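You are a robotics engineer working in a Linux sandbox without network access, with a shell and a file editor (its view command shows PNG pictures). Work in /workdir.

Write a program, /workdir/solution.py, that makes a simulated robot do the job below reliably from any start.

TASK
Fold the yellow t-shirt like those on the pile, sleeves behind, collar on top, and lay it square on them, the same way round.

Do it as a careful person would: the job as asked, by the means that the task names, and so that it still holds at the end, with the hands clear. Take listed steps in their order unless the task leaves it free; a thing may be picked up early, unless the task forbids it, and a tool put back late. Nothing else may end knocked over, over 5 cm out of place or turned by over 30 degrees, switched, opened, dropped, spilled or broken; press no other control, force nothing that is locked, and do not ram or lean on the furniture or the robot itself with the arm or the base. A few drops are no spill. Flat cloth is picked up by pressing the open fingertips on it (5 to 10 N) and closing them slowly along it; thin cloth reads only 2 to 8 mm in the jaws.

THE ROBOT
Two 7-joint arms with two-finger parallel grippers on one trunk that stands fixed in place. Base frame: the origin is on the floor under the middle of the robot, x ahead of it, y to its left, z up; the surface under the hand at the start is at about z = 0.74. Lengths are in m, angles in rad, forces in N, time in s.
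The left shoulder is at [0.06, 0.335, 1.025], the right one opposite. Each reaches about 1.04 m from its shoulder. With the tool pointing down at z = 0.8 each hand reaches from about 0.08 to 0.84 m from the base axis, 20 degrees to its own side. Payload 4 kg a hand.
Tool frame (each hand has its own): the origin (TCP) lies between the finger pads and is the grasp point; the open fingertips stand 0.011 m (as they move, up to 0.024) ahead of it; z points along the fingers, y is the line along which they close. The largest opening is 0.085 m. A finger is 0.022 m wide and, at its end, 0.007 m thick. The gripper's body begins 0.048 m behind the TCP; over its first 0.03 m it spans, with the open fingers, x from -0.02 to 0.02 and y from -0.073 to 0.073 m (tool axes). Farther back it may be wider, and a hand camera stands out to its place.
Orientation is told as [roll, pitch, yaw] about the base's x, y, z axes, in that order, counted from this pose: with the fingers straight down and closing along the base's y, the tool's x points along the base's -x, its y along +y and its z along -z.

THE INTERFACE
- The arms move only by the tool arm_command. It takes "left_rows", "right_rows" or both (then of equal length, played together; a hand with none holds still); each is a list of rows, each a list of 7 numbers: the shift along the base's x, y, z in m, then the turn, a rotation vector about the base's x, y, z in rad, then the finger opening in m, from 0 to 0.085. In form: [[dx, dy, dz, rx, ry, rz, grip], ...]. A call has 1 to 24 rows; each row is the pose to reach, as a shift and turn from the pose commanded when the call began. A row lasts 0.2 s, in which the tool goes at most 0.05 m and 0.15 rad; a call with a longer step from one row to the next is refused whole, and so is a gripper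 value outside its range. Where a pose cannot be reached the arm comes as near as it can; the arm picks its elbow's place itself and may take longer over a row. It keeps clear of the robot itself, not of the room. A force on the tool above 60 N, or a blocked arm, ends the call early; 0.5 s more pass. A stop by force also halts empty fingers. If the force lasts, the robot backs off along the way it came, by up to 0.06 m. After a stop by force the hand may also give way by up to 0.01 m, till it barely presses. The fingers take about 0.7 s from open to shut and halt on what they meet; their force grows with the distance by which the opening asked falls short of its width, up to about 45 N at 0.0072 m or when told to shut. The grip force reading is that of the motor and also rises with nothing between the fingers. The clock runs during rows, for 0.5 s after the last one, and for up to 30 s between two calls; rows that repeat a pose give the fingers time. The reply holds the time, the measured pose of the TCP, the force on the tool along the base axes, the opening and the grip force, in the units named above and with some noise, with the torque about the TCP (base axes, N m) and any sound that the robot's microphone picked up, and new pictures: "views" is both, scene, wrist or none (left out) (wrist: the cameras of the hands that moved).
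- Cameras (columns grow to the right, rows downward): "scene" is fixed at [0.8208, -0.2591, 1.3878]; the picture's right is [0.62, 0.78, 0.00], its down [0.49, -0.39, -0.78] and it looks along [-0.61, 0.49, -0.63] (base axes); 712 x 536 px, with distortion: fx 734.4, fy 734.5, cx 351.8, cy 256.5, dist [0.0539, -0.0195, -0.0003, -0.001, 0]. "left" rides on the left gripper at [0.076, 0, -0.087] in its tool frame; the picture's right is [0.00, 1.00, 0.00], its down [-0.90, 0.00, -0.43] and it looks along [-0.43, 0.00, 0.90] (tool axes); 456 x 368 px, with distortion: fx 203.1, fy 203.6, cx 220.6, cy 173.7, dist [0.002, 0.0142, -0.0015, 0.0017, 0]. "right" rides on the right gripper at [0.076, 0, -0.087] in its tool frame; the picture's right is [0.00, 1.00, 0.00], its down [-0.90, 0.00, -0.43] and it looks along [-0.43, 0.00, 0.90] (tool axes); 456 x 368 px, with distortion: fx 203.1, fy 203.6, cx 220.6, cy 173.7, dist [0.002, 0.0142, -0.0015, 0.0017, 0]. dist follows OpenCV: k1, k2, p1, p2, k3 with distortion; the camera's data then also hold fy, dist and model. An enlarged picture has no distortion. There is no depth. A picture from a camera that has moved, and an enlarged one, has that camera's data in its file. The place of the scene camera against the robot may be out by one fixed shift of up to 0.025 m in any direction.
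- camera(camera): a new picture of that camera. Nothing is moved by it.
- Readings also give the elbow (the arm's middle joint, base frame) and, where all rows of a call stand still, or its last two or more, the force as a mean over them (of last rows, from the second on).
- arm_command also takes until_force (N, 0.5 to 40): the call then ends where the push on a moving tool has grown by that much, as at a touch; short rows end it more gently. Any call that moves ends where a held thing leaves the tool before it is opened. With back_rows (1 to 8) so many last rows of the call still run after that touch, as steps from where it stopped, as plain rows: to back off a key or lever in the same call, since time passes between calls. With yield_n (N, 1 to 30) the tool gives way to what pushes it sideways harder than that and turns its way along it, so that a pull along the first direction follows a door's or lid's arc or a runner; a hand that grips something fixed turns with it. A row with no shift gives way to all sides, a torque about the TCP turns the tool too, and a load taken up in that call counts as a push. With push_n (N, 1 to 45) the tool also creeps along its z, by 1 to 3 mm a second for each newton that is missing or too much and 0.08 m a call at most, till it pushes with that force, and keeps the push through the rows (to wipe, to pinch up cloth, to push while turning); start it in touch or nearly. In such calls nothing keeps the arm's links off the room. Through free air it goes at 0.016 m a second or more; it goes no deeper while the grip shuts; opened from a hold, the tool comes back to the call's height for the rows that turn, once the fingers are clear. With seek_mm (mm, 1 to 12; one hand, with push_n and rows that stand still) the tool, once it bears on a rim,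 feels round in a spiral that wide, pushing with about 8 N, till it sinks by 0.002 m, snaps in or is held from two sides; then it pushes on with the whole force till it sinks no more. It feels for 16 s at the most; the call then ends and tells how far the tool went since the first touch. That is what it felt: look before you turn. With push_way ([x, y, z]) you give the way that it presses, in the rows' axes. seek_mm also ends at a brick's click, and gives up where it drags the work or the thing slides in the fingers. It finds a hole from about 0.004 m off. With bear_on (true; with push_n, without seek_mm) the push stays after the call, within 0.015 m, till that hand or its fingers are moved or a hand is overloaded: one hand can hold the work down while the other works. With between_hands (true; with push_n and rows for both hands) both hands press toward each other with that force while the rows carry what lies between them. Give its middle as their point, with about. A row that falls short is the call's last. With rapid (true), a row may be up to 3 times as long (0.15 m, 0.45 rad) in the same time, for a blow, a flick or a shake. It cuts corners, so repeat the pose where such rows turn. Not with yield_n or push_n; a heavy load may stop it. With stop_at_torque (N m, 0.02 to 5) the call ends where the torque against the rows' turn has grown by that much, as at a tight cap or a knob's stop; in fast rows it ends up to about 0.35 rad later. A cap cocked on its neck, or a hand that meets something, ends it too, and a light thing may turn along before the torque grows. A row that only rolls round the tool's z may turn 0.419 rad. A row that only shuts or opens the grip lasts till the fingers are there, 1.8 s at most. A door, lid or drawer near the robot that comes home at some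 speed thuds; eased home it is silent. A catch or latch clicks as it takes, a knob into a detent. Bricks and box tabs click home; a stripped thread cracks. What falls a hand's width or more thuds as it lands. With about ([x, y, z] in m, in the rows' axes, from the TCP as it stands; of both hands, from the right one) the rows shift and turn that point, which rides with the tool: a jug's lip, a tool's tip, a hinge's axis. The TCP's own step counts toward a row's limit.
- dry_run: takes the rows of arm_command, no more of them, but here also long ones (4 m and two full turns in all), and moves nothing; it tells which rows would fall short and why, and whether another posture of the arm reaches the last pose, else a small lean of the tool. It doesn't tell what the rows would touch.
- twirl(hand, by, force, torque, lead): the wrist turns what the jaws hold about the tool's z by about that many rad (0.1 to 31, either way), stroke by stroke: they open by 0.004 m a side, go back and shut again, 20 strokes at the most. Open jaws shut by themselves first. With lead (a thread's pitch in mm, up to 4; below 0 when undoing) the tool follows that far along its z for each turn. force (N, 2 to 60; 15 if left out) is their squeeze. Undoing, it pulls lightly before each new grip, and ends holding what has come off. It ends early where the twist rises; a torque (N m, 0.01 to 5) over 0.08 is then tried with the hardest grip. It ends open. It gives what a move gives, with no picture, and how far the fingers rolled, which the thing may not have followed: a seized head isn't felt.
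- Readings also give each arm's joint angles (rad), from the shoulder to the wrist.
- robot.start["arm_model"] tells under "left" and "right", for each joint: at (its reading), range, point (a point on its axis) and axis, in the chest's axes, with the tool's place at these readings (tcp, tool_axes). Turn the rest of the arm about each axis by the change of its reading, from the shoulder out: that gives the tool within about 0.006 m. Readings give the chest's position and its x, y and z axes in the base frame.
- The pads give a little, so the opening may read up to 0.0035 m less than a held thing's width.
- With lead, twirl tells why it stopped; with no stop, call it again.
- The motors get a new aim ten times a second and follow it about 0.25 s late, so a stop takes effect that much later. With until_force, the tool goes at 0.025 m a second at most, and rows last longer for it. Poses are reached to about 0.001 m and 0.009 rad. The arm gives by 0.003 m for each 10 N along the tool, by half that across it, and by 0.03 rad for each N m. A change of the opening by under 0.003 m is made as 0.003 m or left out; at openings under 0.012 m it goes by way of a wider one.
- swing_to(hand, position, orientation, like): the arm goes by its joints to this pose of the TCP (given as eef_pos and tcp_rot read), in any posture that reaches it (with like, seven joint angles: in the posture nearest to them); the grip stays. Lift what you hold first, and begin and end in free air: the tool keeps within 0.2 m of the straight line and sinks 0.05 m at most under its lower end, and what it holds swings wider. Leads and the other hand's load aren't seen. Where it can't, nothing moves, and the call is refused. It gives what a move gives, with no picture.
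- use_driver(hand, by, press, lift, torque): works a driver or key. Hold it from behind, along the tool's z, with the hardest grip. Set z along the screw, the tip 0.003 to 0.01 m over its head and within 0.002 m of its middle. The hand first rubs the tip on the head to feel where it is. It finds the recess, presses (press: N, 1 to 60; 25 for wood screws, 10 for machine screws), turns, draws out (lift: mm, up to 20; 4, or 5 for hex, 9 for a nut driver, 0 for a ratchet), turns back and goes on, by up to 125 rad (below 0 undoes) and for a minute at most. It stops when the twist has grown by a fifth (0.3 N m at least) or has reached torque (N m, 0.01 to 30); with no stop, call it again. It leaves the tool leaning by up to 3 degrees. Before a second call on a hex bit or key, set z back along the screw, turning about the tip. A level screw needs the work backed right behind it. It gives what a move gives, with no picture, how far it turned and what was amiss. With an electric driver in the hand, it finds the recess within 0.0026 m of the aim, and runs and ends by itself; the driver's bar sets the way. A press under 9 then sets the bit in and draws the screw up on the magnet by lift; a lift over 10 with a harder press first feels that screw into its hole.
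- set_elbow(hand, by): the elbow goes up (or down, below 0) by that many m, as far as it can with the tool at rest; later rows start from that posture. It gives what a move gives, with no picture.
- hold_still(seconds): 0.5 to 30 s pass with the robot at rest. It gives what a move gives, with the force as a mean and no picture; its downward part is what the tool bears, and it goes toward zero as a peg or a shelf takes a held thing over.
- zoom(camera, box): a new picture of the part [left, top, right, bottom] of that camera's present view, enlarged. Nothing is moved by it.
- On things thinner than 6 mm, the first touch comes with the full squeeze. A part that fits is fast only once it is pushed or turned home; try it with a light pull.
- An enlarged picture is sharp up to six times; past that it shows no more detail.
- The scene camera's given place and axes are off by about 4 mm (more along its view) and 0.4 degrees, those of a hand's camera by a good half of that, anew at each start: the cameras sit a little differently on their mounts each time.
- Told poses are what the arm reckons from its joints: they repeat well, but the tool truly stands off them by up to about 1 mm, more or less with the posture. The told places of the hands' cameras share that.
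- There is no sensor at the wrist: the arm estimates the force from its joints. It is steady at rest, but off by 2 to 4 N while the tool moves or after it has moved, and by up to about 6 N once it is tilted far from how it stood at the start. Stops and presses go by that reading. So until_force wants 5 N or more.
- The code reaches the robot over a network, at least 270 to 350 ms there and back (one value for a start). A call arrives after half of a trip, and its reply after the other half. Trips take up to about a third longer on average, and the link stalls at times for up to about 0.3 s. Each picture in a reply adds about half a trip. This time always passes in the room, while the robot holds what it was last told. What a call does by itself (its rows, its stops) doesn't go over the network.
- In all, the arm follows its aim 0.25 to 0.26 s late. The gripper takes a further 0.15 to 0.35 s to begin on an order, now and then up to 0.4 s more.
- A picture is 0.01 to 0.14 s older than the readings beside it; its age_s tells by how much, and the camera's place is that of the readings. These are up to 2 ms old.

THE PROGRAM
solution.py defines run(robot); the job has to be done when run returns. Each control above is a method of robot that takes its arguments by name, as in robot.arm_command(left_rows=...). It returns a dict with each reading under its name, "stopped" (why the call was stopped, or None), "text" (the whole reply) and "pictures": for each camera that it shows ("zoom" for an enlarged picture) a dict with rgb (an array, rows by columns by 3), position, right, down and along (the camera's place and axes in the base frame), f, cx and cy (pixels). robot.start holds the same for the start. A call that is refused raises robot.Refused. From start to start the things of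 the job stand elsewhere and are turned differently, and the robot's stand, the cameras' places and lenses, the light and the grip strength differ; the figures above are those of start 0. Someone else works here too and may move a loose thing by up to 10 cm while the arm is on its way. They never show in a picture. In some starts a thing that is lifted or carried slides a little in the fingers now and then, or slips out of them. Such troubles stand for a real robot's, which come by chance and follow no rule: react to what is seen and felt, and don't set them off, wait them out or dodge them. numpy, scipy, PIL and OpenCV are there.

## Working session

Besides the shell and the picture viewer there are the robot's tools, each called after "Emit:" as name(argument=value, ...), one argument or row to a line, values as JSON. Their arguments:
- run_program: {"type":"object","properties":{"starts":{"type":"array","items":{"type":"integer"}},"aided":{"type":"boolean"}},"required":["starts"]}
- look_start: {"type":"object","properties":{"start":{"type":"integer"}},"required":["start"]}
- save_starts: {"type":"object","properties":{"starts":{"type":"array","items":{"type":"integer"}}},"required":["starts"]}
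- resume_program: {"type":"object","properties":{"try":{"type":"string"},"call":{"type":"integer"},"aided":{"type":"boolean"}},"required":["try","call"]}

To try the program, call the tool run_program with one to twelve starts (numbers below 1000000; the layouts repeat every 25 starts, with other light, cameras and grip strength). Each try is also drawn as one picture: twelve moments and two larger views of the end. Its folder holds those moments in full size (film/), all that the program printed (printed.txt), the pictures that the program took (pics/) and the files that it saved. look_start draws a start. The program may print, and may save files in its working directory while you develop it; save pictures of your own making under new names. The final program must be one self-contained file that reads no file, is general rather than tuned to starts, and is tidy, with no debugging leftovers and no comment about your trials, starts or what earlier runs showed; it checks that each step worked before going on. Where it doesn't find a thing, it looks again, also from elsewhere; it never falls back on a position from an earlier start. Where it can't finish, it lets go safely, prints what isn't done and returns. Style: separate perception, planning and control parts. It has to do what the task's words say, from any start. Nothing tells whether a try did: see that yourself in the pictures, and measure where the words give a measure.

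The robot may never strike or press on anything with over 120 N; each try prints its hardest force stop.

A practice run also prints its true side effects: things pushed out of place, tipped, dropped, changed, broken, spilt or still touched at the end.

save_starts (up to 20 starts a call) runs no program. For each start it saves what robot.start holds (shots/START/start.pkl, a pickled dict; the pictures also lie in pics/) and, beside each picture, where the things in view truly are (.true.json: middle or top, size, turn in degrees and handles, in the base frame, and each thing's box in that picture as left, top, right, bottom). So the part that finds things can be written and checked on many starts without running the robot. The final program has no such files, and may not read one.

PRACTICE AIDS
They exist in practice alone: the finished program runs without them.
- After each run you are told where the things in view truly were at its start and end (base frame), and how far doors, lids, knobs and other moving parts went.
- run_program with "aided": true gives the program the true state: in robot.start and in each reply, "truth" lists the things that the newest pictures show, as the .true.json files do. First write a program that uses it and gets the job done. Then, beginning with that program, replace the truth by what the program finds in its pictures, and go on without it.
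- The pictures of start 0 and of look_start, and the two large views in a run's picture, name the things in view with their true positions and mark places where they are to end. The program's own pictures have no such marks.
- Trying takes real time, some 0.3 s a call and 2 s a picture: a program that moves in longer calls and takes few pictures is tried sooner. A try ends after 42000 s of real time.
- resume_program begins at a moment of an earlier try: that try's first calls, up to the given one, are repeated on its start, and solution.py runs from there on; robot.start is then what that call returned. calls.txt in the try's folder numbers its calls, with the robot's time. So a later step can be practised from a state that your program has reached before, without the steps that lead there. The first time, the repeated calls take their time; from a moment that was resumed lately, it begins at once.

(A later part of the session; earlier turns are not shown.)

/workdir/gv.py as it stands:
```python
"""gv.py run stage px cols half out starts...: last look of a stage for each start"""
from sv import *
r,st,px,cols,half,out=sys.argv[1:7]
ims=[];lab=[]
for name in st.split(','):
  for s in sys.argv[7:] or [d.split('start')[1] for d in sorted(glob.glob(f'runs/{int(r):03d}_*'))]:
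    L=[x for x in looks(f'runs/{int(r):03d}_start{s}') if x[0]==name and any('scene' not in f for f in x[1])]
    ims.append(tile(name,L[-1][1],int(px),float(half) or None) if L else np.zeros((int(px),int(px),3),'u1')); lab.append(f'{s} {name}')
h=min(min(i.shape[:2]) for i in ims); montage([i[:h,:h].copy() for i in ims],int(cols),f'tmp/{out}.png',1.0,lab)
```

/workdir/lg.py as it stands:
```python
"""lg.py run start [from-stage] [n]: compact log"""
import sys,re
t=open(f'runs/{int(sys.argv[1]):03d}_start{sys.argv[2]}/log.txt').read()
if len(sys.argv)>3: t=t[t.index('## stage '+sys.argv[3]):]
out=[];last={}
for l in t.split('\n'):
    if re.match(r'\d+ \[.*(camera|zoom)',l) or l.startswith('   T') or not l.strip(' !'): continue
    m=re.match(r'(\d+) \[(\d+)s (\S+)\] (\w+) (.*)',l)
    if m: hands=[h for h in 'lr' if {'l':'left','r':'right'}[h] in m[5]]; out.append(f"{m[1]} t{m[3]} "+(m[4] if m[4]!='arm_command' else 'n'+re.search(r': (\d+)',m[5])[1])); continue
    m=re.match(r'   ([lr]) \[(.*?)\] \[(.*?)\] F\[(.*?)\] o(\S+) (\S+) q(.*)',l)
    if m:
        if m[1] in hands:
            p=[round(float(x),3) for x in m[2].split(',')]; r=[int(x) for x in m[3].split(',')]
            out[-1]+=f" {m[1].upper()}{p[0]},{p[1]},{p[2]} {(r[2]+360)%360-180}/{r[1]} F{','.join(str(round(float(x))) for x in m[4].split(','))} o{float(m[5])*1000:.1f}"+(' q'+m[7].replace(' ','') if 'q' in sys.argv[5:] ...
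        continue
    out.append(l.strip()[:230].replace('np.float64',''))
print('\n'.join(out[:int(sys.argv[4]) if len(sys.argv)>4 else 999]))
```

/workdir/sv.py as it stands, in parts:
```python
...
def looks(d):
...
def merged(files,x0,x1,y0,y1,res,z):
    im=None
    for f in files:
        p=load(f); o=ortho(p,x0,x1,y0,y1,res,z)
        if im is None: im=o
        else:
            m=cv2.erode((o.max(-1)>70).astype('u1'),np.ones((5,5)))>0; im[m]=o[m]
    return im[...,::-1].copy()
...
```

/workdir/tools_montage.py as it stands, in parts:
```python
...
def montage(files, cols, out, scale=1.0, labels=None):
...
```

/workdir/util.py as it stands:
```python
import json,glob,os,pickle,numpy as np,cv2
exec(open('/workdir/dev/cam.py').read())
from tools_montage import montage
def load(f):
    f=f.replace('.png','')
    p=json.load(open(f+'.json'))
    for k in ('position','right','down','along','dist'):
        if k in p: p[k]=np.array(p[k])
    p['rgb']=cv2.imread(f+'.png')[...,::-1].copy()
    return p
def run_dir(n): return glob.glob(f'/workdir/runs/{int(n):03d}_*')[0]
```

Emit:
run_program(
  starts=[1000,1003,1006,1008,1009,1010,1011,1014,1015,1020,1021,1023],
  aided=false,
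)

```text
start 1000: the program ran to its end; ended at 313 s after 134 calls; force stops 0; side effects: none; picture: runs/028_start1000/film.png
truly, at the start (base frame, m): yellow t-shirt middle [0.563, 0.125, 0.775], its own corners (two of the hem, then the upper outer ends) [[0.49, 0.157, 0.742], [0.569, 0.148, 0.742], [0.546, 0.025, 0.741], [0.532, 0.213, 0.743]], the middle of its top edge [0.633, 0.044, 0.742], 18% lying open; folded yellow t-shirt middle [0.506, -0.405, 0.771], turned -67.0 degrees
truly, at the end (base frame, m): yellow t-shirt middle [0.482, -0.385, 0.795], its own corners (two of the hem, then the upper outer ends) [[0.585, -0.311, 0.787], [0.596, -0.447, 0.784], [0.451, -0.454, 0.802], [0.475, -0.331, 0.795]], the middle of its top edge [0.593, -0.371, 0.799], 26% lying open; folded yellow t-shirt middle [0.506, -0.405, 0.771], turned -67.0 degrees; folded yellow t-shirt middle [0.514, -0.395, 0.75], turned -69.0 degrees
fl 0.002 0.018; fl -0.050 0.003; packet 0.215 0.206 0.826 0.011 1.861 [0.041, -0.025]; laid [-0.001, 0.008] -2.0 0.028; packet 0.22 0.24 0.853 0.011 2.239 [0.054, -0.002]; laid [-0.003, 0.007] -2.0 0.025; packet 0.22 0.238 0.859 0.011 2.275 [0.054, -0.0];

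start 1003: the program ran to its end; ended at 444 s after 240 calls; force stops 0; side effects: none; picture: runs/028_start1003/film.png
truly, at the start (base frame, m): yellow t-shirt middle [0.526, -0.245, 0.775], its own corners (two of the hem, then the upper outer ends) [[0.449, -0.266, 0.742], [0.516, -0.224, 0.742], [0.574, -0.334, 0.741], [0.447, -0.196, 0.743]], the middle of its top edge [0.631, -0.265, 0.742], 18% lying open; folded yellow t-shirt middle [0.492, -0.828, 0.771], turned -99.0 degrees; folded yellow t-shirt middle [0.502, -0.833, 0.75], turned -101.0 degrees
truly, at the end (base frame, m): yellow t-shirt middle [0.459, -0.807, 0.794], its own corners (two of the hem, then the upper outer ends) [[0.561, -0.779, 0.794], [0.546, -0.873, 0.791], [0.437, -0.862, 0.798], [0.479, -0.768, 0.793]], the middle of its top edge [0.564, -0.847, 0.79], 28% lying open; folded yellow t-shirt middle [0.463, -0.813, 0.771], turned -99.0 degrees
fl 0.000 0.012; fl 0.001 0.011; empty left; packet 0.217 0.213 0.905 0.005 2.111 [0.054, -0.008]; laid [-0.001, 0.008] -4.0 0.021; packet 0.225 0.216 0.909 0.007 2.564 [0.066, -0.003]; laid [-0.0, -0.0] -1.0 0.012; packet 0.227 0.214 0.909 0.005 2.48 [0.065, -0.003];

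start 1006: the program ran to its end; ended at 325 s after 153 calls; force stops 0; side effects: none; picture: runs/028_start1006/film.png
truly, at the start (base frame, m): yellow t-shirt middle [0.621, -0.036, 0.775], its own corners (two of the hem, then the upper outer ends) [[0.55, 0.001, 0.742], [0.628, -0.013, 0.742], [0.597, -0.134, 0.741], [0.595, 0.054, 0.743]], the middle of its top edge [0.686, -0.12, 0.742], 18% lying open
truly, at the end (base frame, m): yellow t-shirt middle [0.612, -0.643, 0.794], its own corners (two of the hem, then the upper outer ends) [[0.719, -0.579, 0.791], [0.712, -0.689, 0.794], [0.582, -0.71, 0.795], [0.601, -0.567, 0.791]], the middle of its top edge [0.73, -0.646, 0.783], 28% lying open
fl -0.014 0.002; fl -0.007 -0.000; packet 0.221 0.2 0.936 0.006 1.677 [0.036, -0.007]; laid [-0.005, -0.0] 1.0 0.009; packet 0.23 0.217 0.903 0.011 2.629 [0.058, 0.005]; laid [-0.001, -0.001] 0.0 0.013; packet 0.23 0.217 0.911 0.011 2.504 [0.059, 0.005];

start 1008: the program ran to its end; ended at 305 s after 134 calls; force stops 0; side effects: none; picture: runs/028_start1008/film.png
truly, at the start (base frame, m): yellow t-shirt middle [0.43, 0.047, 0.775], its own corners (two of the hem, then the upper outer ends) [[0.356, 0.019, 0.742], [0.418, 0.067, 0.742], [0.486, -0.037, 0.741], [0.346, 0.088, 0.743]], the middle of its top edge [0.536, 0.037, 0.742], 18% lying open
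truly, at the end (base frame, m): yellow t-shirt middle [0.388, -0.549, 0.794], its own corners (two of the hem, then the upper outer ends) [[0.501, -0.505, 0.789], [0.512, -0.614, 0.789], [0.361, -0.669, 0.799], [0.366, -0.475, 0.791]], the middle of its top edge [0.506, -0.534, 0.785], 28% lying open; folded yellow t-shirt middle [0.386, -0.539, 0.771], turned -82.0 degrees; folded yellow t-shirt middle [0.398, -0.528, 0.75], turned -85.0 degrees
fl 0.002 0.018; fl -0.015 0.003; packet 0.225 0.208 0.936 0.003 1.587 [0.062, -0.009]; laid [0.007, -0.01] 3.0 0.026; packet 0.231 0.219 0.879 0.01 2.746 [0.064, -0.004]; laid [0.006, -0.011] 3.0 0.026; packet 0.23 0.219 0.88 0.01 2.735 [0.064, -0.004];

start 1009: the program ran to its end; ended at 332 s after 147 calls; force stops 0; side effects: none; picture: runs/028_start1009/film.png
truly, at the start (base frame, m): yellow t-shirt middle [0.532, -0.112, 0.775], its own corners (two of the hem, then the upper outer ends) [[0.456, -0.137, 0.742], [0.52, -0.091, 0.742], [0.585, -0.198, 0.741], [0.449, -0.067, 0.743]], the middle of its top edge [0.637, -0.126, 0.742], 18% lying open
truly, at the end (base frame, m): yellow t-shirt middle [0.463, -0.718, 0.795], its own corners (two of the hem, then the upper outer ends) [[0.576, -0.675, 0.787], [0.569, -0.774, 0.793], [0.417, -0.762, 0.788], [0.439, -0.614, 0.788]], the middle of its top edge [0.591, -0.71, 0.781], 27% lying open
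fl -0.014 0.003; fl -0.016 0.001; packet 0.225 0.202 0.914 0.012 2.784 [0.062, 0.005]; laid [0.005, -0.006] 1.0 0.021; packet 0.228 0.207 0.876 0.014 2.334 [0.067, 0.017]; laid [-0.0, 0.0] 1.0 0.014; packet 0.228 0.206 0.878 0.014 2.481 [0.066, 0.013];

start 1010: the program ran to its end; ended at 340 s after 148 calls; force stops 0; side effects: none; picture: runs/028_start1010/film.png
truly, at the start (base frame, m): yellow t-shirt middle [0.46, -0.139, 0.775], its own corners (two of the hem, then the upper outer ends) [[0.384, -0.115, 0.742], [0.463, -0.116, 0.742], [0.451, -0.24, 0.741], [0.42, -0.055, 0.743]], the middle of its top edge [0.537, -0.213, 0.742], 18% lying open; folded yellow t-shirt middle [0.412, -0.597, 0.771], turned -57.0 degrees; folded yellow t-shirt middle [0.417, -0.588, 0.75], turned -60.0 degrees
truly, at the end (base frame, m): yellow t-shirt middle [0.402, -0.6, 0.794], its own corners (two of the hem, then the upper outer ends) [[0.485, -0.493, 0.782], [0.524, -0.602, 0.792], [0.407, -0.666, 0.79], [0.324, -0.576, 0.798]], the middle of its top edge [0.51, -0.538, 0.783], 29% lying open; folded yellow t-shirt middle [0.411, -0.598, 0.771], turned -56.0 degrees; folded yellow t-shirt middle [0.413, -0.592, 0.75], turned -59.0 degrees
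fl -0.002 0.003; fl 0.001 0.014; packet 0.229 0.225 0.908 0.009 2.476 [0.045, -0.004]; laid [0.002, -0.001] -3.0 0.016; packet 0.231 0.225 0.875 0.011 1.779 [0.065, -0.001]; laid [-0.0, 0.0] 0.0 0.016; packet 0.233 0.225 0.881 0.01 1.809 [0.066, -0.001];

start 1011: the program ran to its end; ended at 339 s after 148 calls; force stops 0; side effects: none; picture: runs/028_start1011/film.png
truly, at the start (base frame, m): yellow t-shirt middle [0.485, -0.164, 0.775], its own corners (two of the hem, then the upper outer ends) [[0.405, -0.167, 0.742], [0.48, -0.14, 0.742], [0.512, -0.261, 0.741], [0.418, -0.098, 0.743]], the middle of its top edge [0.583, -0.206, 0.742], 18% lying open; folded yellow t-shirt middle [0.454, -0.663, 0.771], turned -78.0 degrees; folded yellow t-shirt middle [0.465, -0.65, 0.75], turned -81.0 degrees
truly, at the end (base frame, m): yellow t-shirt middle [0.441, -0.659, 0.794], its own corners (two of the hem, then the upper outer ends) [[0.549, -0.588, 0.791], [0.551, -0.674, 0.793], [0.434, -0.723, 0.79], [0.391, -0.571, 0.791]], the middle of its top edge [0.563, -0.649, 0.79], 29% lying open; folded yellow t-shirt middle [0.443, -0.651, 0.771], turned -80.0 degrees; folded yellow t-shirt middle [0.454, -0.645, 0.75], turned -82.0 degrees
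fl 0.002 0.021; fl -0.007 0.004; packet 0.231 0.22 0.95 0.002 2.673 [0.053, -0.011]; laid [0.005, -0.007] 0.0 0.022; packet 0.228 0.225 0.893 0.009 2.414 [0.061, -0.014]; laid [-0.0, 0.0] 0.0 0.016; packet 0.228 0.227 0.897 0.009 2.196 [0.063, -0.014];

start 1014: the program ran to its end; ended at 320 s after 148 calls; force stops 0; side effects: none; picture: runs/028_start1014/film.png
truly, at the start (base frame, m): yellow t-shirt middle [0.45, 0.038, 0.775], its own corners (two of the hem, then the upper outer ends) [[0.375, 0.01, 0.742], [0.438, 0.058, 0.742], [0.506, -0.047, 0.741], [0.366, 0.08, 0.743]], the middle of its top edge [0.556, 0.028, 0.742], 18% lying open
truly, at the end (base frame, m): yellow t-shirt middle [0.346, -0.645, 0.794], its own corners (two of the hem, then the upper outer ends) [[0.459, -0.601, 0.79], [0.451, -0.687, 0.79], [0.341, -0.719, 0.794], [0.335, -0.545, 0.79]], the middle of its top edge [0.464, -0.647, 0.783], 28% lying open
fl 0.003 0.016; fl -0.006 0.003; packet 0.225 0.216 0.901 0.011 2.207 [0.046, 0.006]; laid [0.003, -0.008] 3.0 0.021; packet 0.226 0.225 0.898 0.007 2.575 [0.064, -0.012]; laid [0.0, 0.0] 0.0 0.016; packet 0.226 0.226 0.907 0.006 2.557 [0.064, -0.01];

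start 1015: the program ran to its end; ended at 332 s after 148 calls; force stops 0; side effects: none; picture: runs/028_start1015/film.png
truly, at the start (base frame, m): yellow t-shirt middle [0.412, -0.17, 0.775], its own corners (two of the hem, then the upper outer ends) [[0.334, -0.155, 0.742], [0.412, -0.146, 0.742], [0.417, -0.271, 0.741], [0.362, -0.091, 0.743]], the middle of its top edge [0.499, -0.232, 0.742], 18% lying open
truly, at the end (base frame, m): yellow t-shirt middle [0.498, -0.646, 0.794], its own corners (two of the hem, then the upper outer ends) [[0.608, -0.542, 0.792], [0.622, -0.662, 0.79], [0.505, -0.728, 0.789], [0.465, -0.629, 0.799]], the middle of its top edge [0.612, -0.606, 0.788], 28% lying open; folded yellow t-shirt middle [0.507, -0.623, 0.771], turned -75.0 degrees; folded yellow t-shirt middle [0.517, -0.617, 0.75], turned -77.0 degrees
fl -0.028 0.003; fl -0.015 0.004; packet 0.227 0.213 0.944 0.005 2.634 [0.06, 0.005]; laid [-0.003, -0.01] 2.0 0.022; packet 0.235 0.218 0.898 0.008 2.34 [0.058, -0.001]; laid [-0.0, -0.0] -1.0 0.011; packet 0.235 0.217 0.894 0.008 2.303 [0.058, -0.0];

start 1020: the program ran to its end; ended at 372 s after 161 calls; force stops 0; side effects: none; picture: runs/028_start1020/film.png
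truly, at the start (base frame, m): yellow t-shirt middle [0.483, -0.147, 0.775], its own corners (two of the hem, then the upper outer ends) [[0.403, -0.152, 0.742], [0.477, -0.124, 0.742], [0.513, -0.243, 0.741], [0.414, -0.083, 0.743]], the middle of its top edge [0.582, -0.186, 0.742], 18% lying open; folded yellow t-shirt middle [0.556, -0.579, 0.771], turned -97.0 degrees; folded yellow t-shirt middle [0.565, -0.583, 0.75], turned -100.0 degrees
truly, at the end (base frame, m): yellow t-shirt middle [0.55, -0.572, 0.794], its own corners (two of the hem, then the upper outer ends) [[0.67, -0.55, 0.786], [0.65, -0.629, 0.786], [0.538, -0.63, 0.791], [0.546, -0.507, 0.796]], the middle of its top edge [0.668, -0.598, 0.783], 28% lying open; folded yellow t-shirt middle [0.556, -0.565, 0.771], turned -100.0 degrees
fl -0.000 0.008; fl -0.014 -0.000; packet 0.224 0.21 0.907 0.01 2.419 [0.052, -0.001]; laid [0.003, -0.003] 1.0 0.012; packet 0.227 0.212 0.917 0.006 2.469 [0.064, -0.006]; laid [-0.0, 0.0] 0.0 0.009; packet 0.228 0.212 0.919 0.006 2.536 [0.063, -0.005];

start 1021: the program ran to its end; ended at 316 s after 135 calls; force stops 0; side effects: none; picture: runs/028_start1021/film.png
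truly, at the start (base frame, m): yellow t-shirt middle [0.494, 0.033, 0.775], its own corners (two of the hem, then the upper outer ends) [[0.416, 0.052, 0.742], [0.495, 0.057, 0.742], [0.493, -0.068, 0.741], [0.447, 0.115, 0.743]], the middle of its top edge [0.577, -0.034, 0.742], 18% lying open
truly, at the end (base frame, m): yellow t-shirt middle [0.38, -0.575, 0.796], its own corners (two of the hem, then the upper outer ends) [[0.504, -0.537, 0.785], [0.48, -0.605, 0.795], [0.346, -0.648, 0.79], [0.335, -0.514, 0.79]], the middle of its top edge [0.497, -0.592, 0.784], 26% lying open; folded yellow t-shirt middle [0.387, -0.582, 0.771], turned -90.0 degrees; folded yellow t-shirt middle [0.396, -0.579, 0.75], turned -93.0 degrees
fl -0.008 0.001; fl -0.014 -0.002; packet 0.233 0.203 0.91 0.007 1.863 [0.061, -0.006]; laid [0.003, 0.007] 0.0 0.017; packet 0.23 0.209 0.885 0.008 2.72 [0.063, -0.007]; laid [0.002, 0.007] 0.0 0.017; packet 0.23 0.209 0.883 0.009 2.687 [0.063, -0.007];

start 1023: the program ran to its end; ended at 631 s after 281 calls; force stops 0; side effects: none; picture: runs/028_start1023/film.png
truly, at the start (base frame, m): yellow t-shirt middle [0.516, -0.032, 0.775], its own corners (two of the hem, then the upper outer ends) [[0.44, -0.01, 0.742], [0.519, -0.008, 0.742], [0.512, -0.133, 0.741], [0.473, 0.051, 0.743]], the middle of its top edge [0.596, -0.103, 0.742], 18% lying open
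truly, at the end (base frame, m): yellow t-shirt middle [0.588, -0.554, 0.793], its own corners (two of the hem, then the upper outer ends) [[0.66, -0.441, 0.79], [0.686, -0.56, 0.792], [0.628, -0.618, 0.792], [0.517, -0.482, 0.792]], the middle of its top edge [0.696, -0.506, 0.783], 29% lying open
fl -0.014 0.002; fl 0.000 0.003; Attempt 1 failed: the cloth slipped out of the fingers.
fl -0.016 0.002; fl -0.002 0.002; packet 0.228 0.213 0.929 0.007 2.784 [0.068, -0.005]; laid [0.003, -0.015] -3.0 0.033; packet 0.227 0.232 0.871 0.013 2.398 [0.064, -0.003]; laid [0.002, -0.014] -3.0 0.032; packet 0.228 0.232 0.877 0.012 2.436 [0.063, -0.003];
```

```bash
cd /workdir && ls runs | grep 028 && python gv.py 28 patted 400 4 0.17 b
```

```text
028_start1000
028_start1003
028_start1006
028_start1008
028_start1009
028_start1010
028_start1011
028_start1014
028_start1015
028_start1020
028_start1021
028_start1023
```

View /workdir/tmp/b.png

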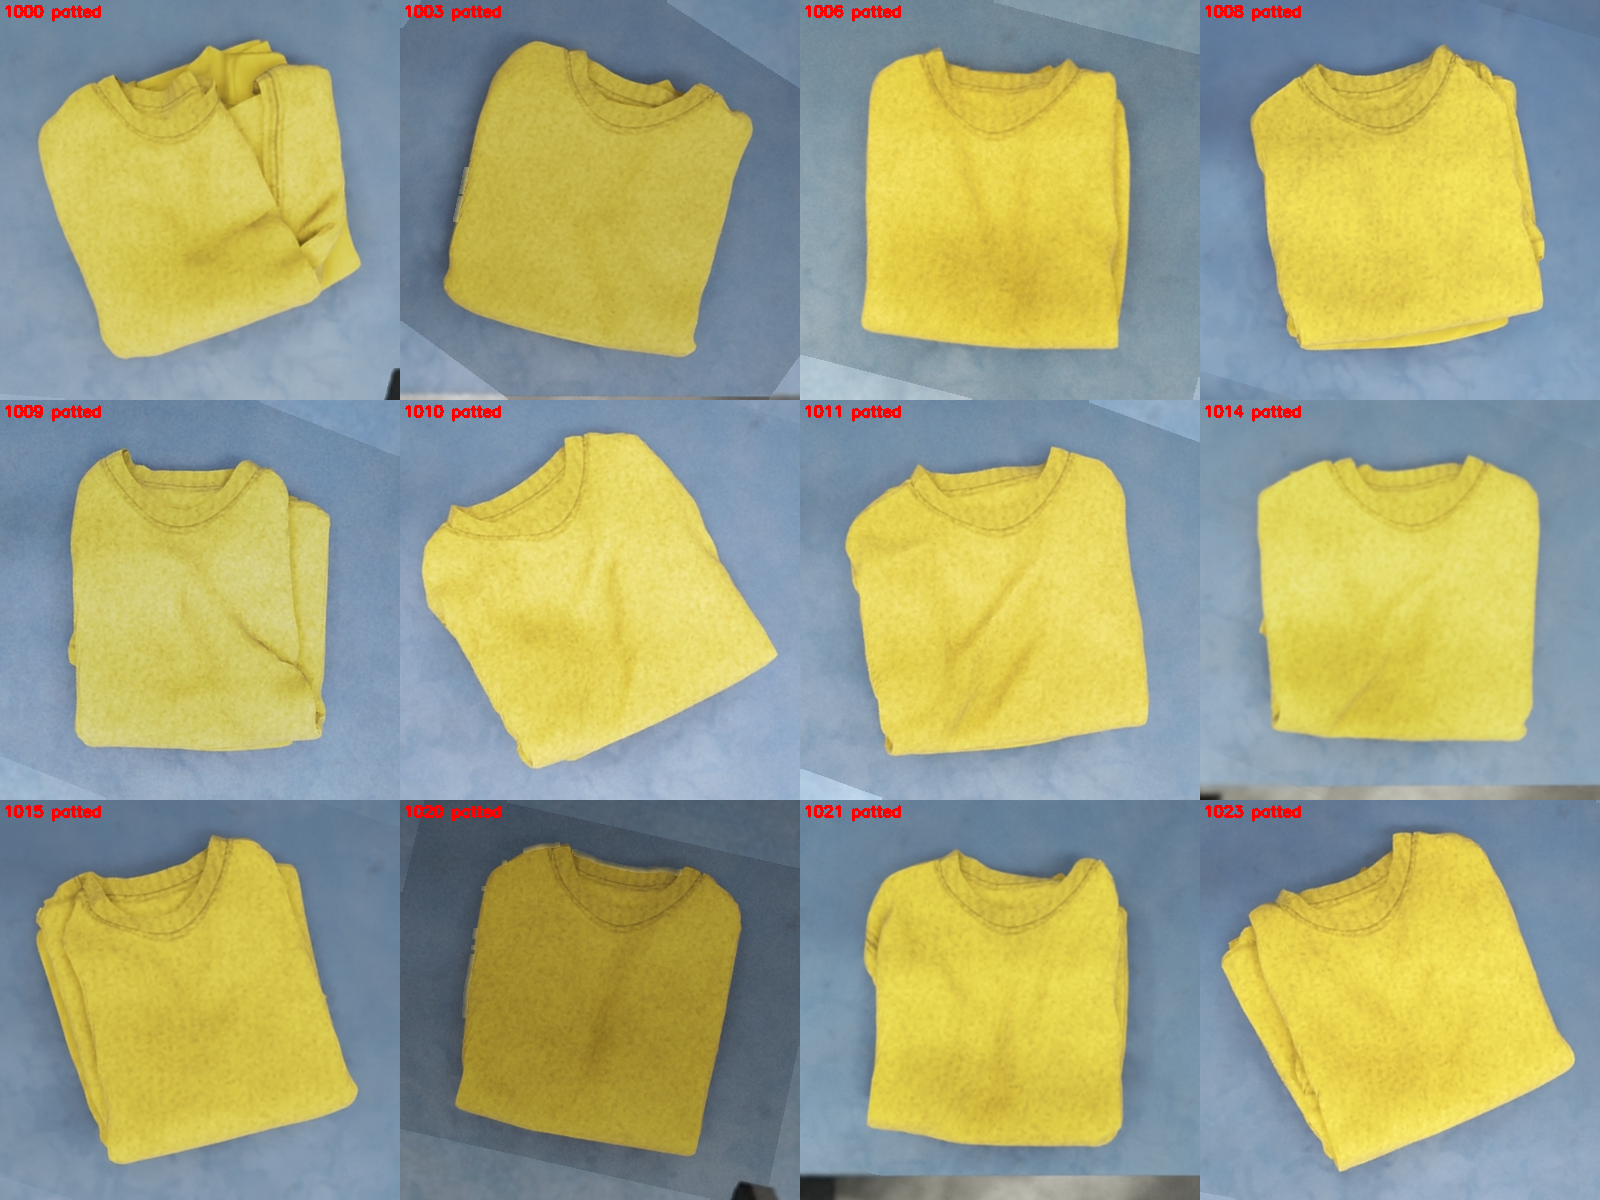

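```bash
cd /workdir && python sv.py 28 'spread,side,strip,folded,laid' 1000 1009 1015 --px 330 --cols 5; python lg.py 28 1000 side 24 | cut -c1-210
```

```text
## stage side
59 t142.2 n11 L0.521,0.176,1.238 0/12 F1,1,2 o85.3 R0.522,-0.164,1.241 0/12 F-1,-1,0 o85.3
## cut 0
## flanks [0.018, 0.014, 0.009, 0.008, 0.007, 0.005, 0.006, 0.005, 0.005, 0.002] 0.482 0.267
64 t147.8 n7 L0.472,0.124,0.939 -40/27 F0,2,-1 o21.9
## stage hover
## grips [0.825, -0.137, 0.767, 14.482, 17.428, 4.501, 0.022] [0.459, -0.185, 0.766, -52.506, 23.738, -30.943, 0.022]
65 t151.6 n11 R0.824,-0.137,0.867 15/20 F-1,0,2 o22.4
66 t154.7 n7 L0.459,-0.184,0.867 -53/39 F0,0,-2 o21.9
## moved 0 708
## moved 0 368
69 t157.8 n5 L0.459,-0.185,0.77 -52/39 F1,1,7 o21.9 R0.825,-0.138,0.769 14/18 F0,-1,4 o22.4
## press {'right': 3.1, 'left': 8.3}
70 t163.6 n1 L0.46,-0.185,0.769 -53/39 F0,0,6 o4.1 R0.825,-0.138,0.768 14/18 F1,0,3 o3.2
71 t165.9 n6 L0.452,-0.049,0.775 -52/39 F2,-1,1 o2.4 R0.814,-0.076,0.779 14/20 F0,0,2 o2.7
72 t167.3 n2 L0.456,-0.053,0.773 -52/39 F-2,3,11 o2.4 R0.823,-0.074,0.772 14/20 F0,-2,3 o2.7
73 t172.2 n13 L0.459,-0.06,0.881 -52/39 F0,0,-1 o59.7 R0.824,-0.074,0.882 15/24 F-1,1,1 o59.9
74 t175.2 n7 L0.462,0.197,0.969 0/20 F1,0,0 o51.6
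## stage strip
75 t179.1 n11 L0.52,0.143,1.241 0/12 F-1,1,0 o85.3 R0.521,-0.198,1.241 0/12 F-1,-1,1 o85.3
## cut 0
## flanks [-0.05, -0.042, -0.043, -0.048, -0.049, -0.034, -0.021, -0.01, 0.002, 0.003] 0.464 0.212
## pat right [0.503, 0.056, 0.76, 17.077, 71.693, 22.024, 0.04]
80 t184.9 n7 L0.416,0.419,1.168 0/12 F0,1,1 o85.3
```

View /workdir/tmp/a.png

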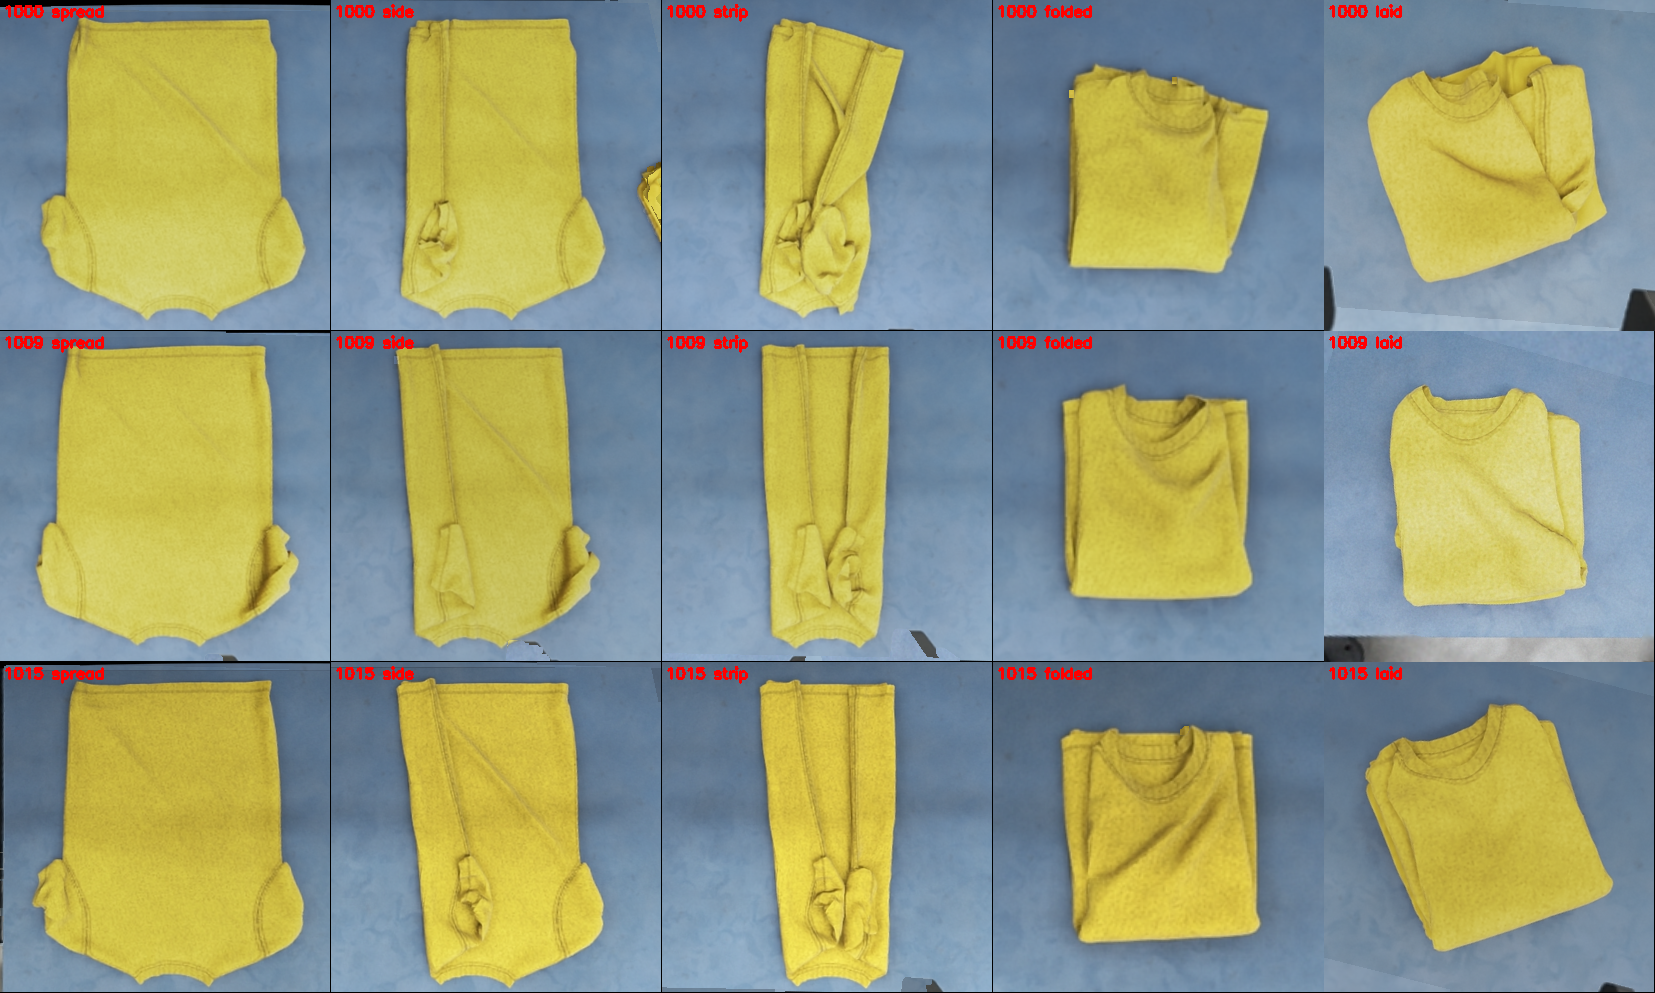

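```bash
cd /workdir && cat > fv.py <<'E'
"""fv.py run:start:side ...: a side fold before and after, on one grid, with the hands' fingertips"""
from sv import *
import solution as S
from scipy.spatial.transform import Rotation as R
def tips(st,h):
    A=R.from_euler('xyz',st[h+'_tcp_rot']).as_matrix()@np.diag([-1.,1,-1]); return np.array(st[h+'_eef_pos'])+.015*A[:,2]
ims=[];lab=[];res=.0012
for a in sys.argv[1:]:
    r,s,side=a.split(':'); d=f'runs/{int(r):03d}_start{s}'; calls=pickle.load(open(d+'/calls.pkl','rb')); L=looks(d)
    st='side' if side=='l' else 'strip'; k=[i for i,x in enumerate(L) if x[0]==st][0]
    before=[x for x in L[:k] if x[0] in('spread','side')][-1]
    j=[i for i,c in enumerate(calls) if c[4]==st][0]
    C=[c[2] for c in calls[:j] if c[0]=='arm_command' and 'left_rows' in c[1] and 'right_rows' in c[1] and c[2]['left_opening']<.012][-3:]
    x1=max(tips(C[0],h)[0] for h in S.HANDS)+.04; y1=.26+np.mean([load(f)['position'][1] for f in before[1][:2]])
    for files in (before[1],L[k][1]):
        raw=[f for f in files if 'zoom' not in f]; zo=[f for f in files if 'zoom' in f][:2]
        im=merged(raw[::-1]+zo[::-1],x1-.54,x1,y1-.52,y1,res,.746)
        for c,col in ((C[0],(0,0,255)),(C[-1],(255,0,0))):
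            for h in S.HANDS:
                p=tips(c,h); cv2.circle(im,(int((y1-p[1])/res),int((x1-p[0])/res)),4,col,-1)
        for y in np.arange(-.2,.21,.1): u=int((.26-y)/res); cv2.line(im,(u,0),(u,999),(255,255,255),1)
        ims.append(im[:445,:430].copy()); lab.append(a)
montage(ims,4,'tmp/a.png',1.0,lab)
E
python fv.py 28:1000:r 27:917:r 28:1015:l 28:1015:r 28:1009:l 28:1009:r
```

```text
(no output)
```

View /workdir/tmp/a.png

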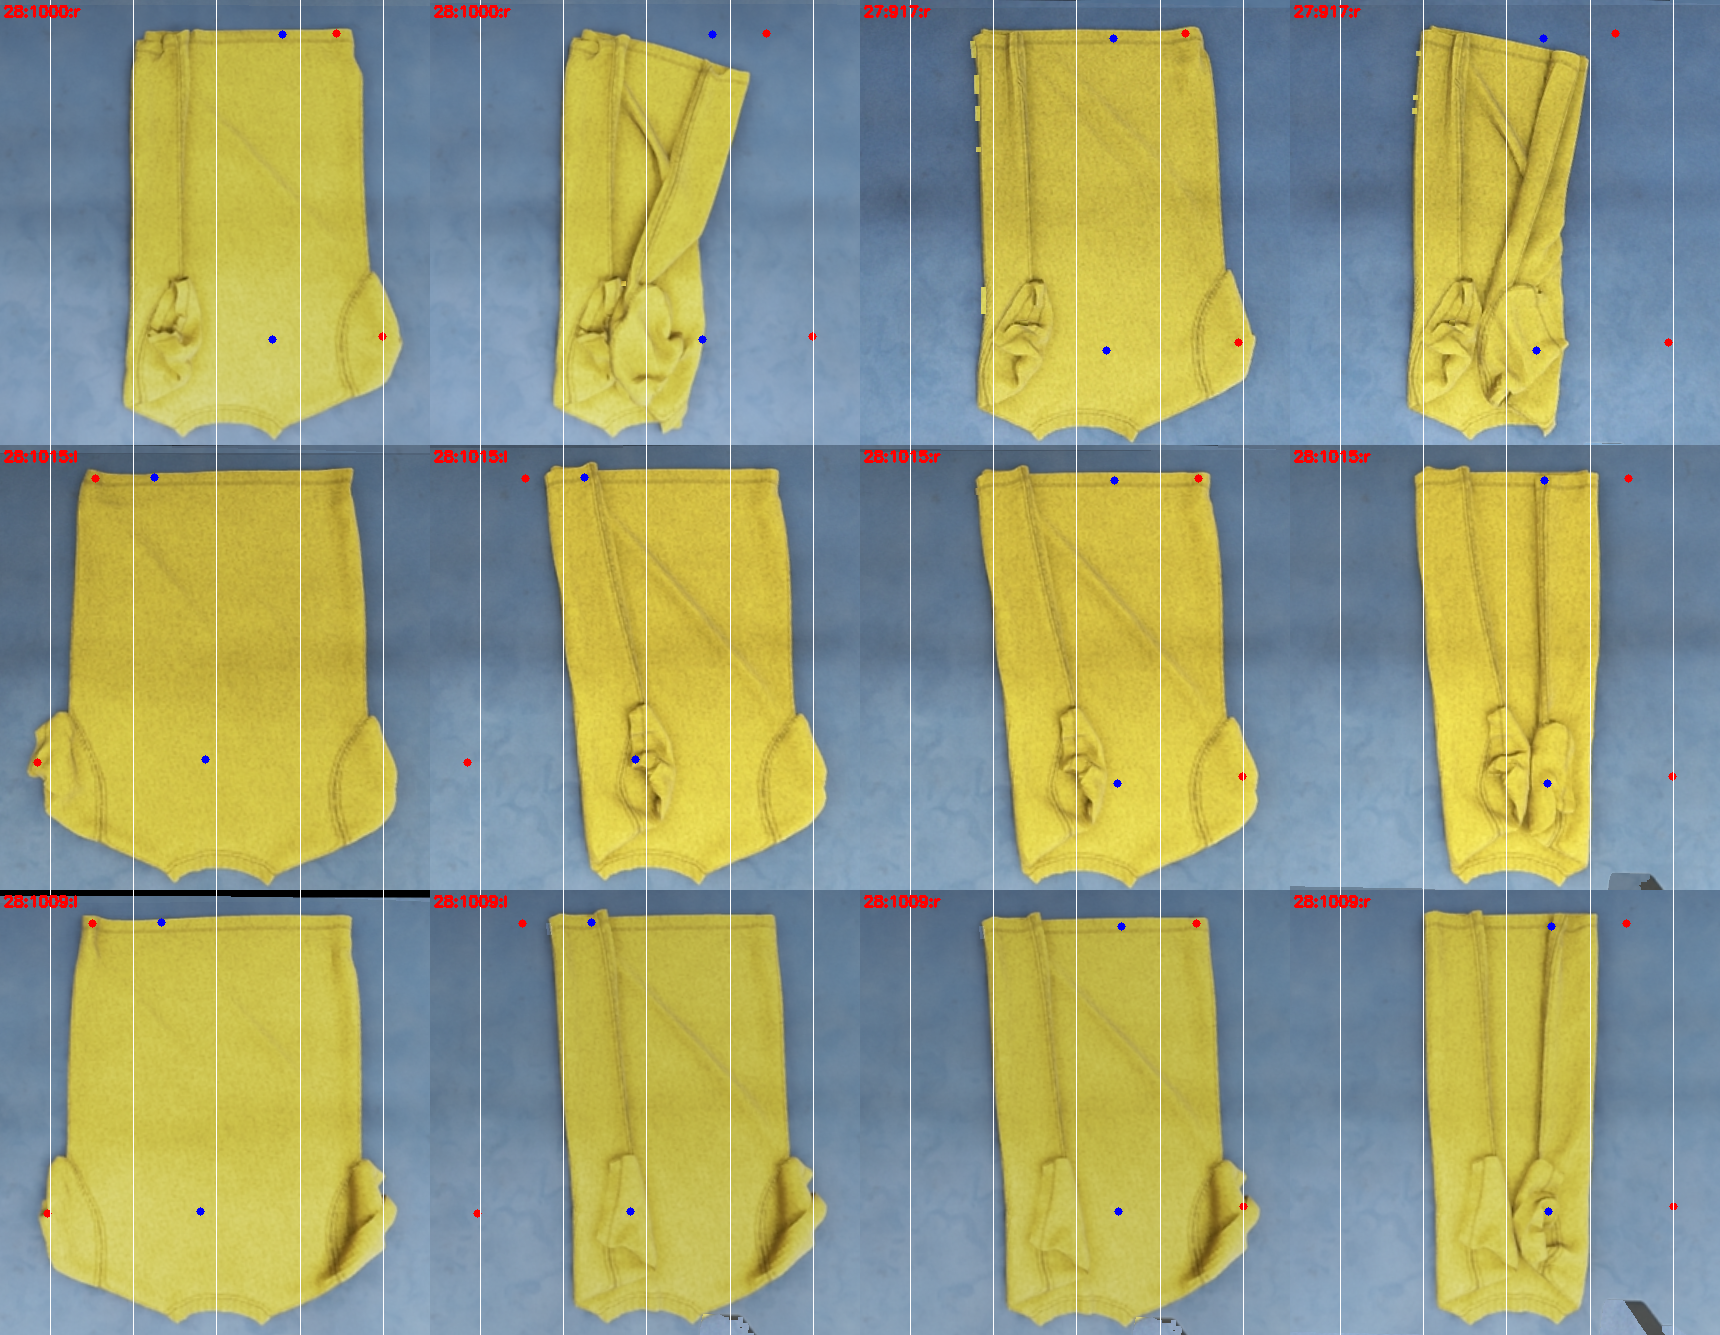

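```bash
cd /workdir && for r in 008 009 010 011 012 013 014 015 016 017 018 019 020 021 022; do f=$(ls runs/${r}_*/solution.py 2>/dev/null | head -1); [ -n "$f" ] && { echo "== $r"; grep -n -A22 "^def plan_side_fold" $f | grep -n "rise\|share\|arc" | cut -c1-220 | head -4; grep "^BASE" $f | cut -c1-250; }; done; ls runs | cut -c1-3 | uniq -c | tr '\n' ' '
```

```text
== 008
== 009
== 010
== 011
== 012
== 013
== 014
== 015
== 016
12:460-    for share, rise in ((0.08, 0.45), (0.28, 0.9), (0.5, 1.0), (0.72, 0.85), (0.92, 0.3), (1.0, 0.0)):
16:464-            tips = start + share * (end - start)
17:465-            path[-1][hand] = holding(hand, tips[:2], tips[2] + rise * max(distance(start, end) / 4, 0.02), grip[3], tilt_of(grip))
== 017
12:460-    for share, rise in ((0.08, 0.45), (0.28, 0.9), (0.5, 1.0), (0.72, 0.85), (0.92, 0.3), (1.0, 0.0)):
16:464-            tips = start + share * (end - start)
17:465-            path[-1][hand] = holding(hand, tips[:2], tips[2] + rise * max(distance(start, end) / 4, 0.02), grip[3], tilt_of(grip))
BASE=dict(bite=0.045,iron=0,shake=0,sleeve=0,pat=1,over=-0.002,carry=0.05)
== 018
12:475-    for share, rise in ((0.08, 0.45), (0.28, 0.9), (0.5, 1.0), (0.72, 0.85), (0.92, 0.3), (1.0, 0.0)):
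16:479-            tips = start + share * (end - start)
17:480-            path[-1][hand] = holding(hand, tips[:2], tips[2] + rise * max(distance(start, end) / 4, 0.02), grip[3], tilt_of(grip))
== 019
12:475-    for share, rise in ((0.08, 0.45), (0.28, 0.9), (0.5, 1.0), (0.72, 0.85), (0.92, 0.3), (1.0, 0.0)):
16:479-            tips = start + share * (end - start)
17:480-            path[-1][hand] = holding(hand, tips[:2], tips[2] + rise * max(distance(start, end) / 4, 0.02), grip[3], tilt_of(grip))
BASE=dict(carry=0.05,deep=0.003,slack=0.006,release=None)
== 020
12:485-    for share, rise in ((0.08, 0.45), (0.28, 0.9), (0.5, 1.0), (0.72, 0.85), (0.92, 0.3), (1.0, 0.0)):
16:489-            tips = start + share * (end - start)
17:490-            path[-1][hand] = holding(hand, tips[:2], tips[2] + rise * max(distance(start, end) / 4, 0.02), grip[3], tilt_of(grip))
== 021
12:485-    for share, rise in ((0.08, 0.45), (0.28, 0.9), (0.5, 1.0), (0.72, 0.85), (0.92, 0.3), (1.0, 0.0)):
16:489-            tips = start + share * (end - start)
17:490-            path[-1][hand] = holding(hand, tips[:2], tips[2] + rise * max(distance(start, end) / 4, 0.02), grip[3], tilt_of(grip))
BASE=dict(carry=0.05,deep=0.003,slack=0.006,release=(0.010,0.010,0.035,0.04,45))
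== 022
12:485-    for share, rise in ((0.08, 0.45), (0.28, 0.9), (0.5, 1.0), (0.72, 0.85), (0.92, 0.3), (1.0, 0.0)):
16:489-            tips = start + share * (end - start)
17:490-            path[-1][hand] = holding(hand, tips[:2], tips[2] + rise * max(distance(start, end) / 4, 0.02), grip[3], tilt_of(grip))
      1 003       1 004      12 005      12 006      12 007      12 008      12 009       6 010      12 011       1 012      12 013       7 014      12 015      12 016      12 017       8 018      12 019       8 020      12 021       8 022      12 023      12 024      12 025       8 026      12 027      12 028 
```

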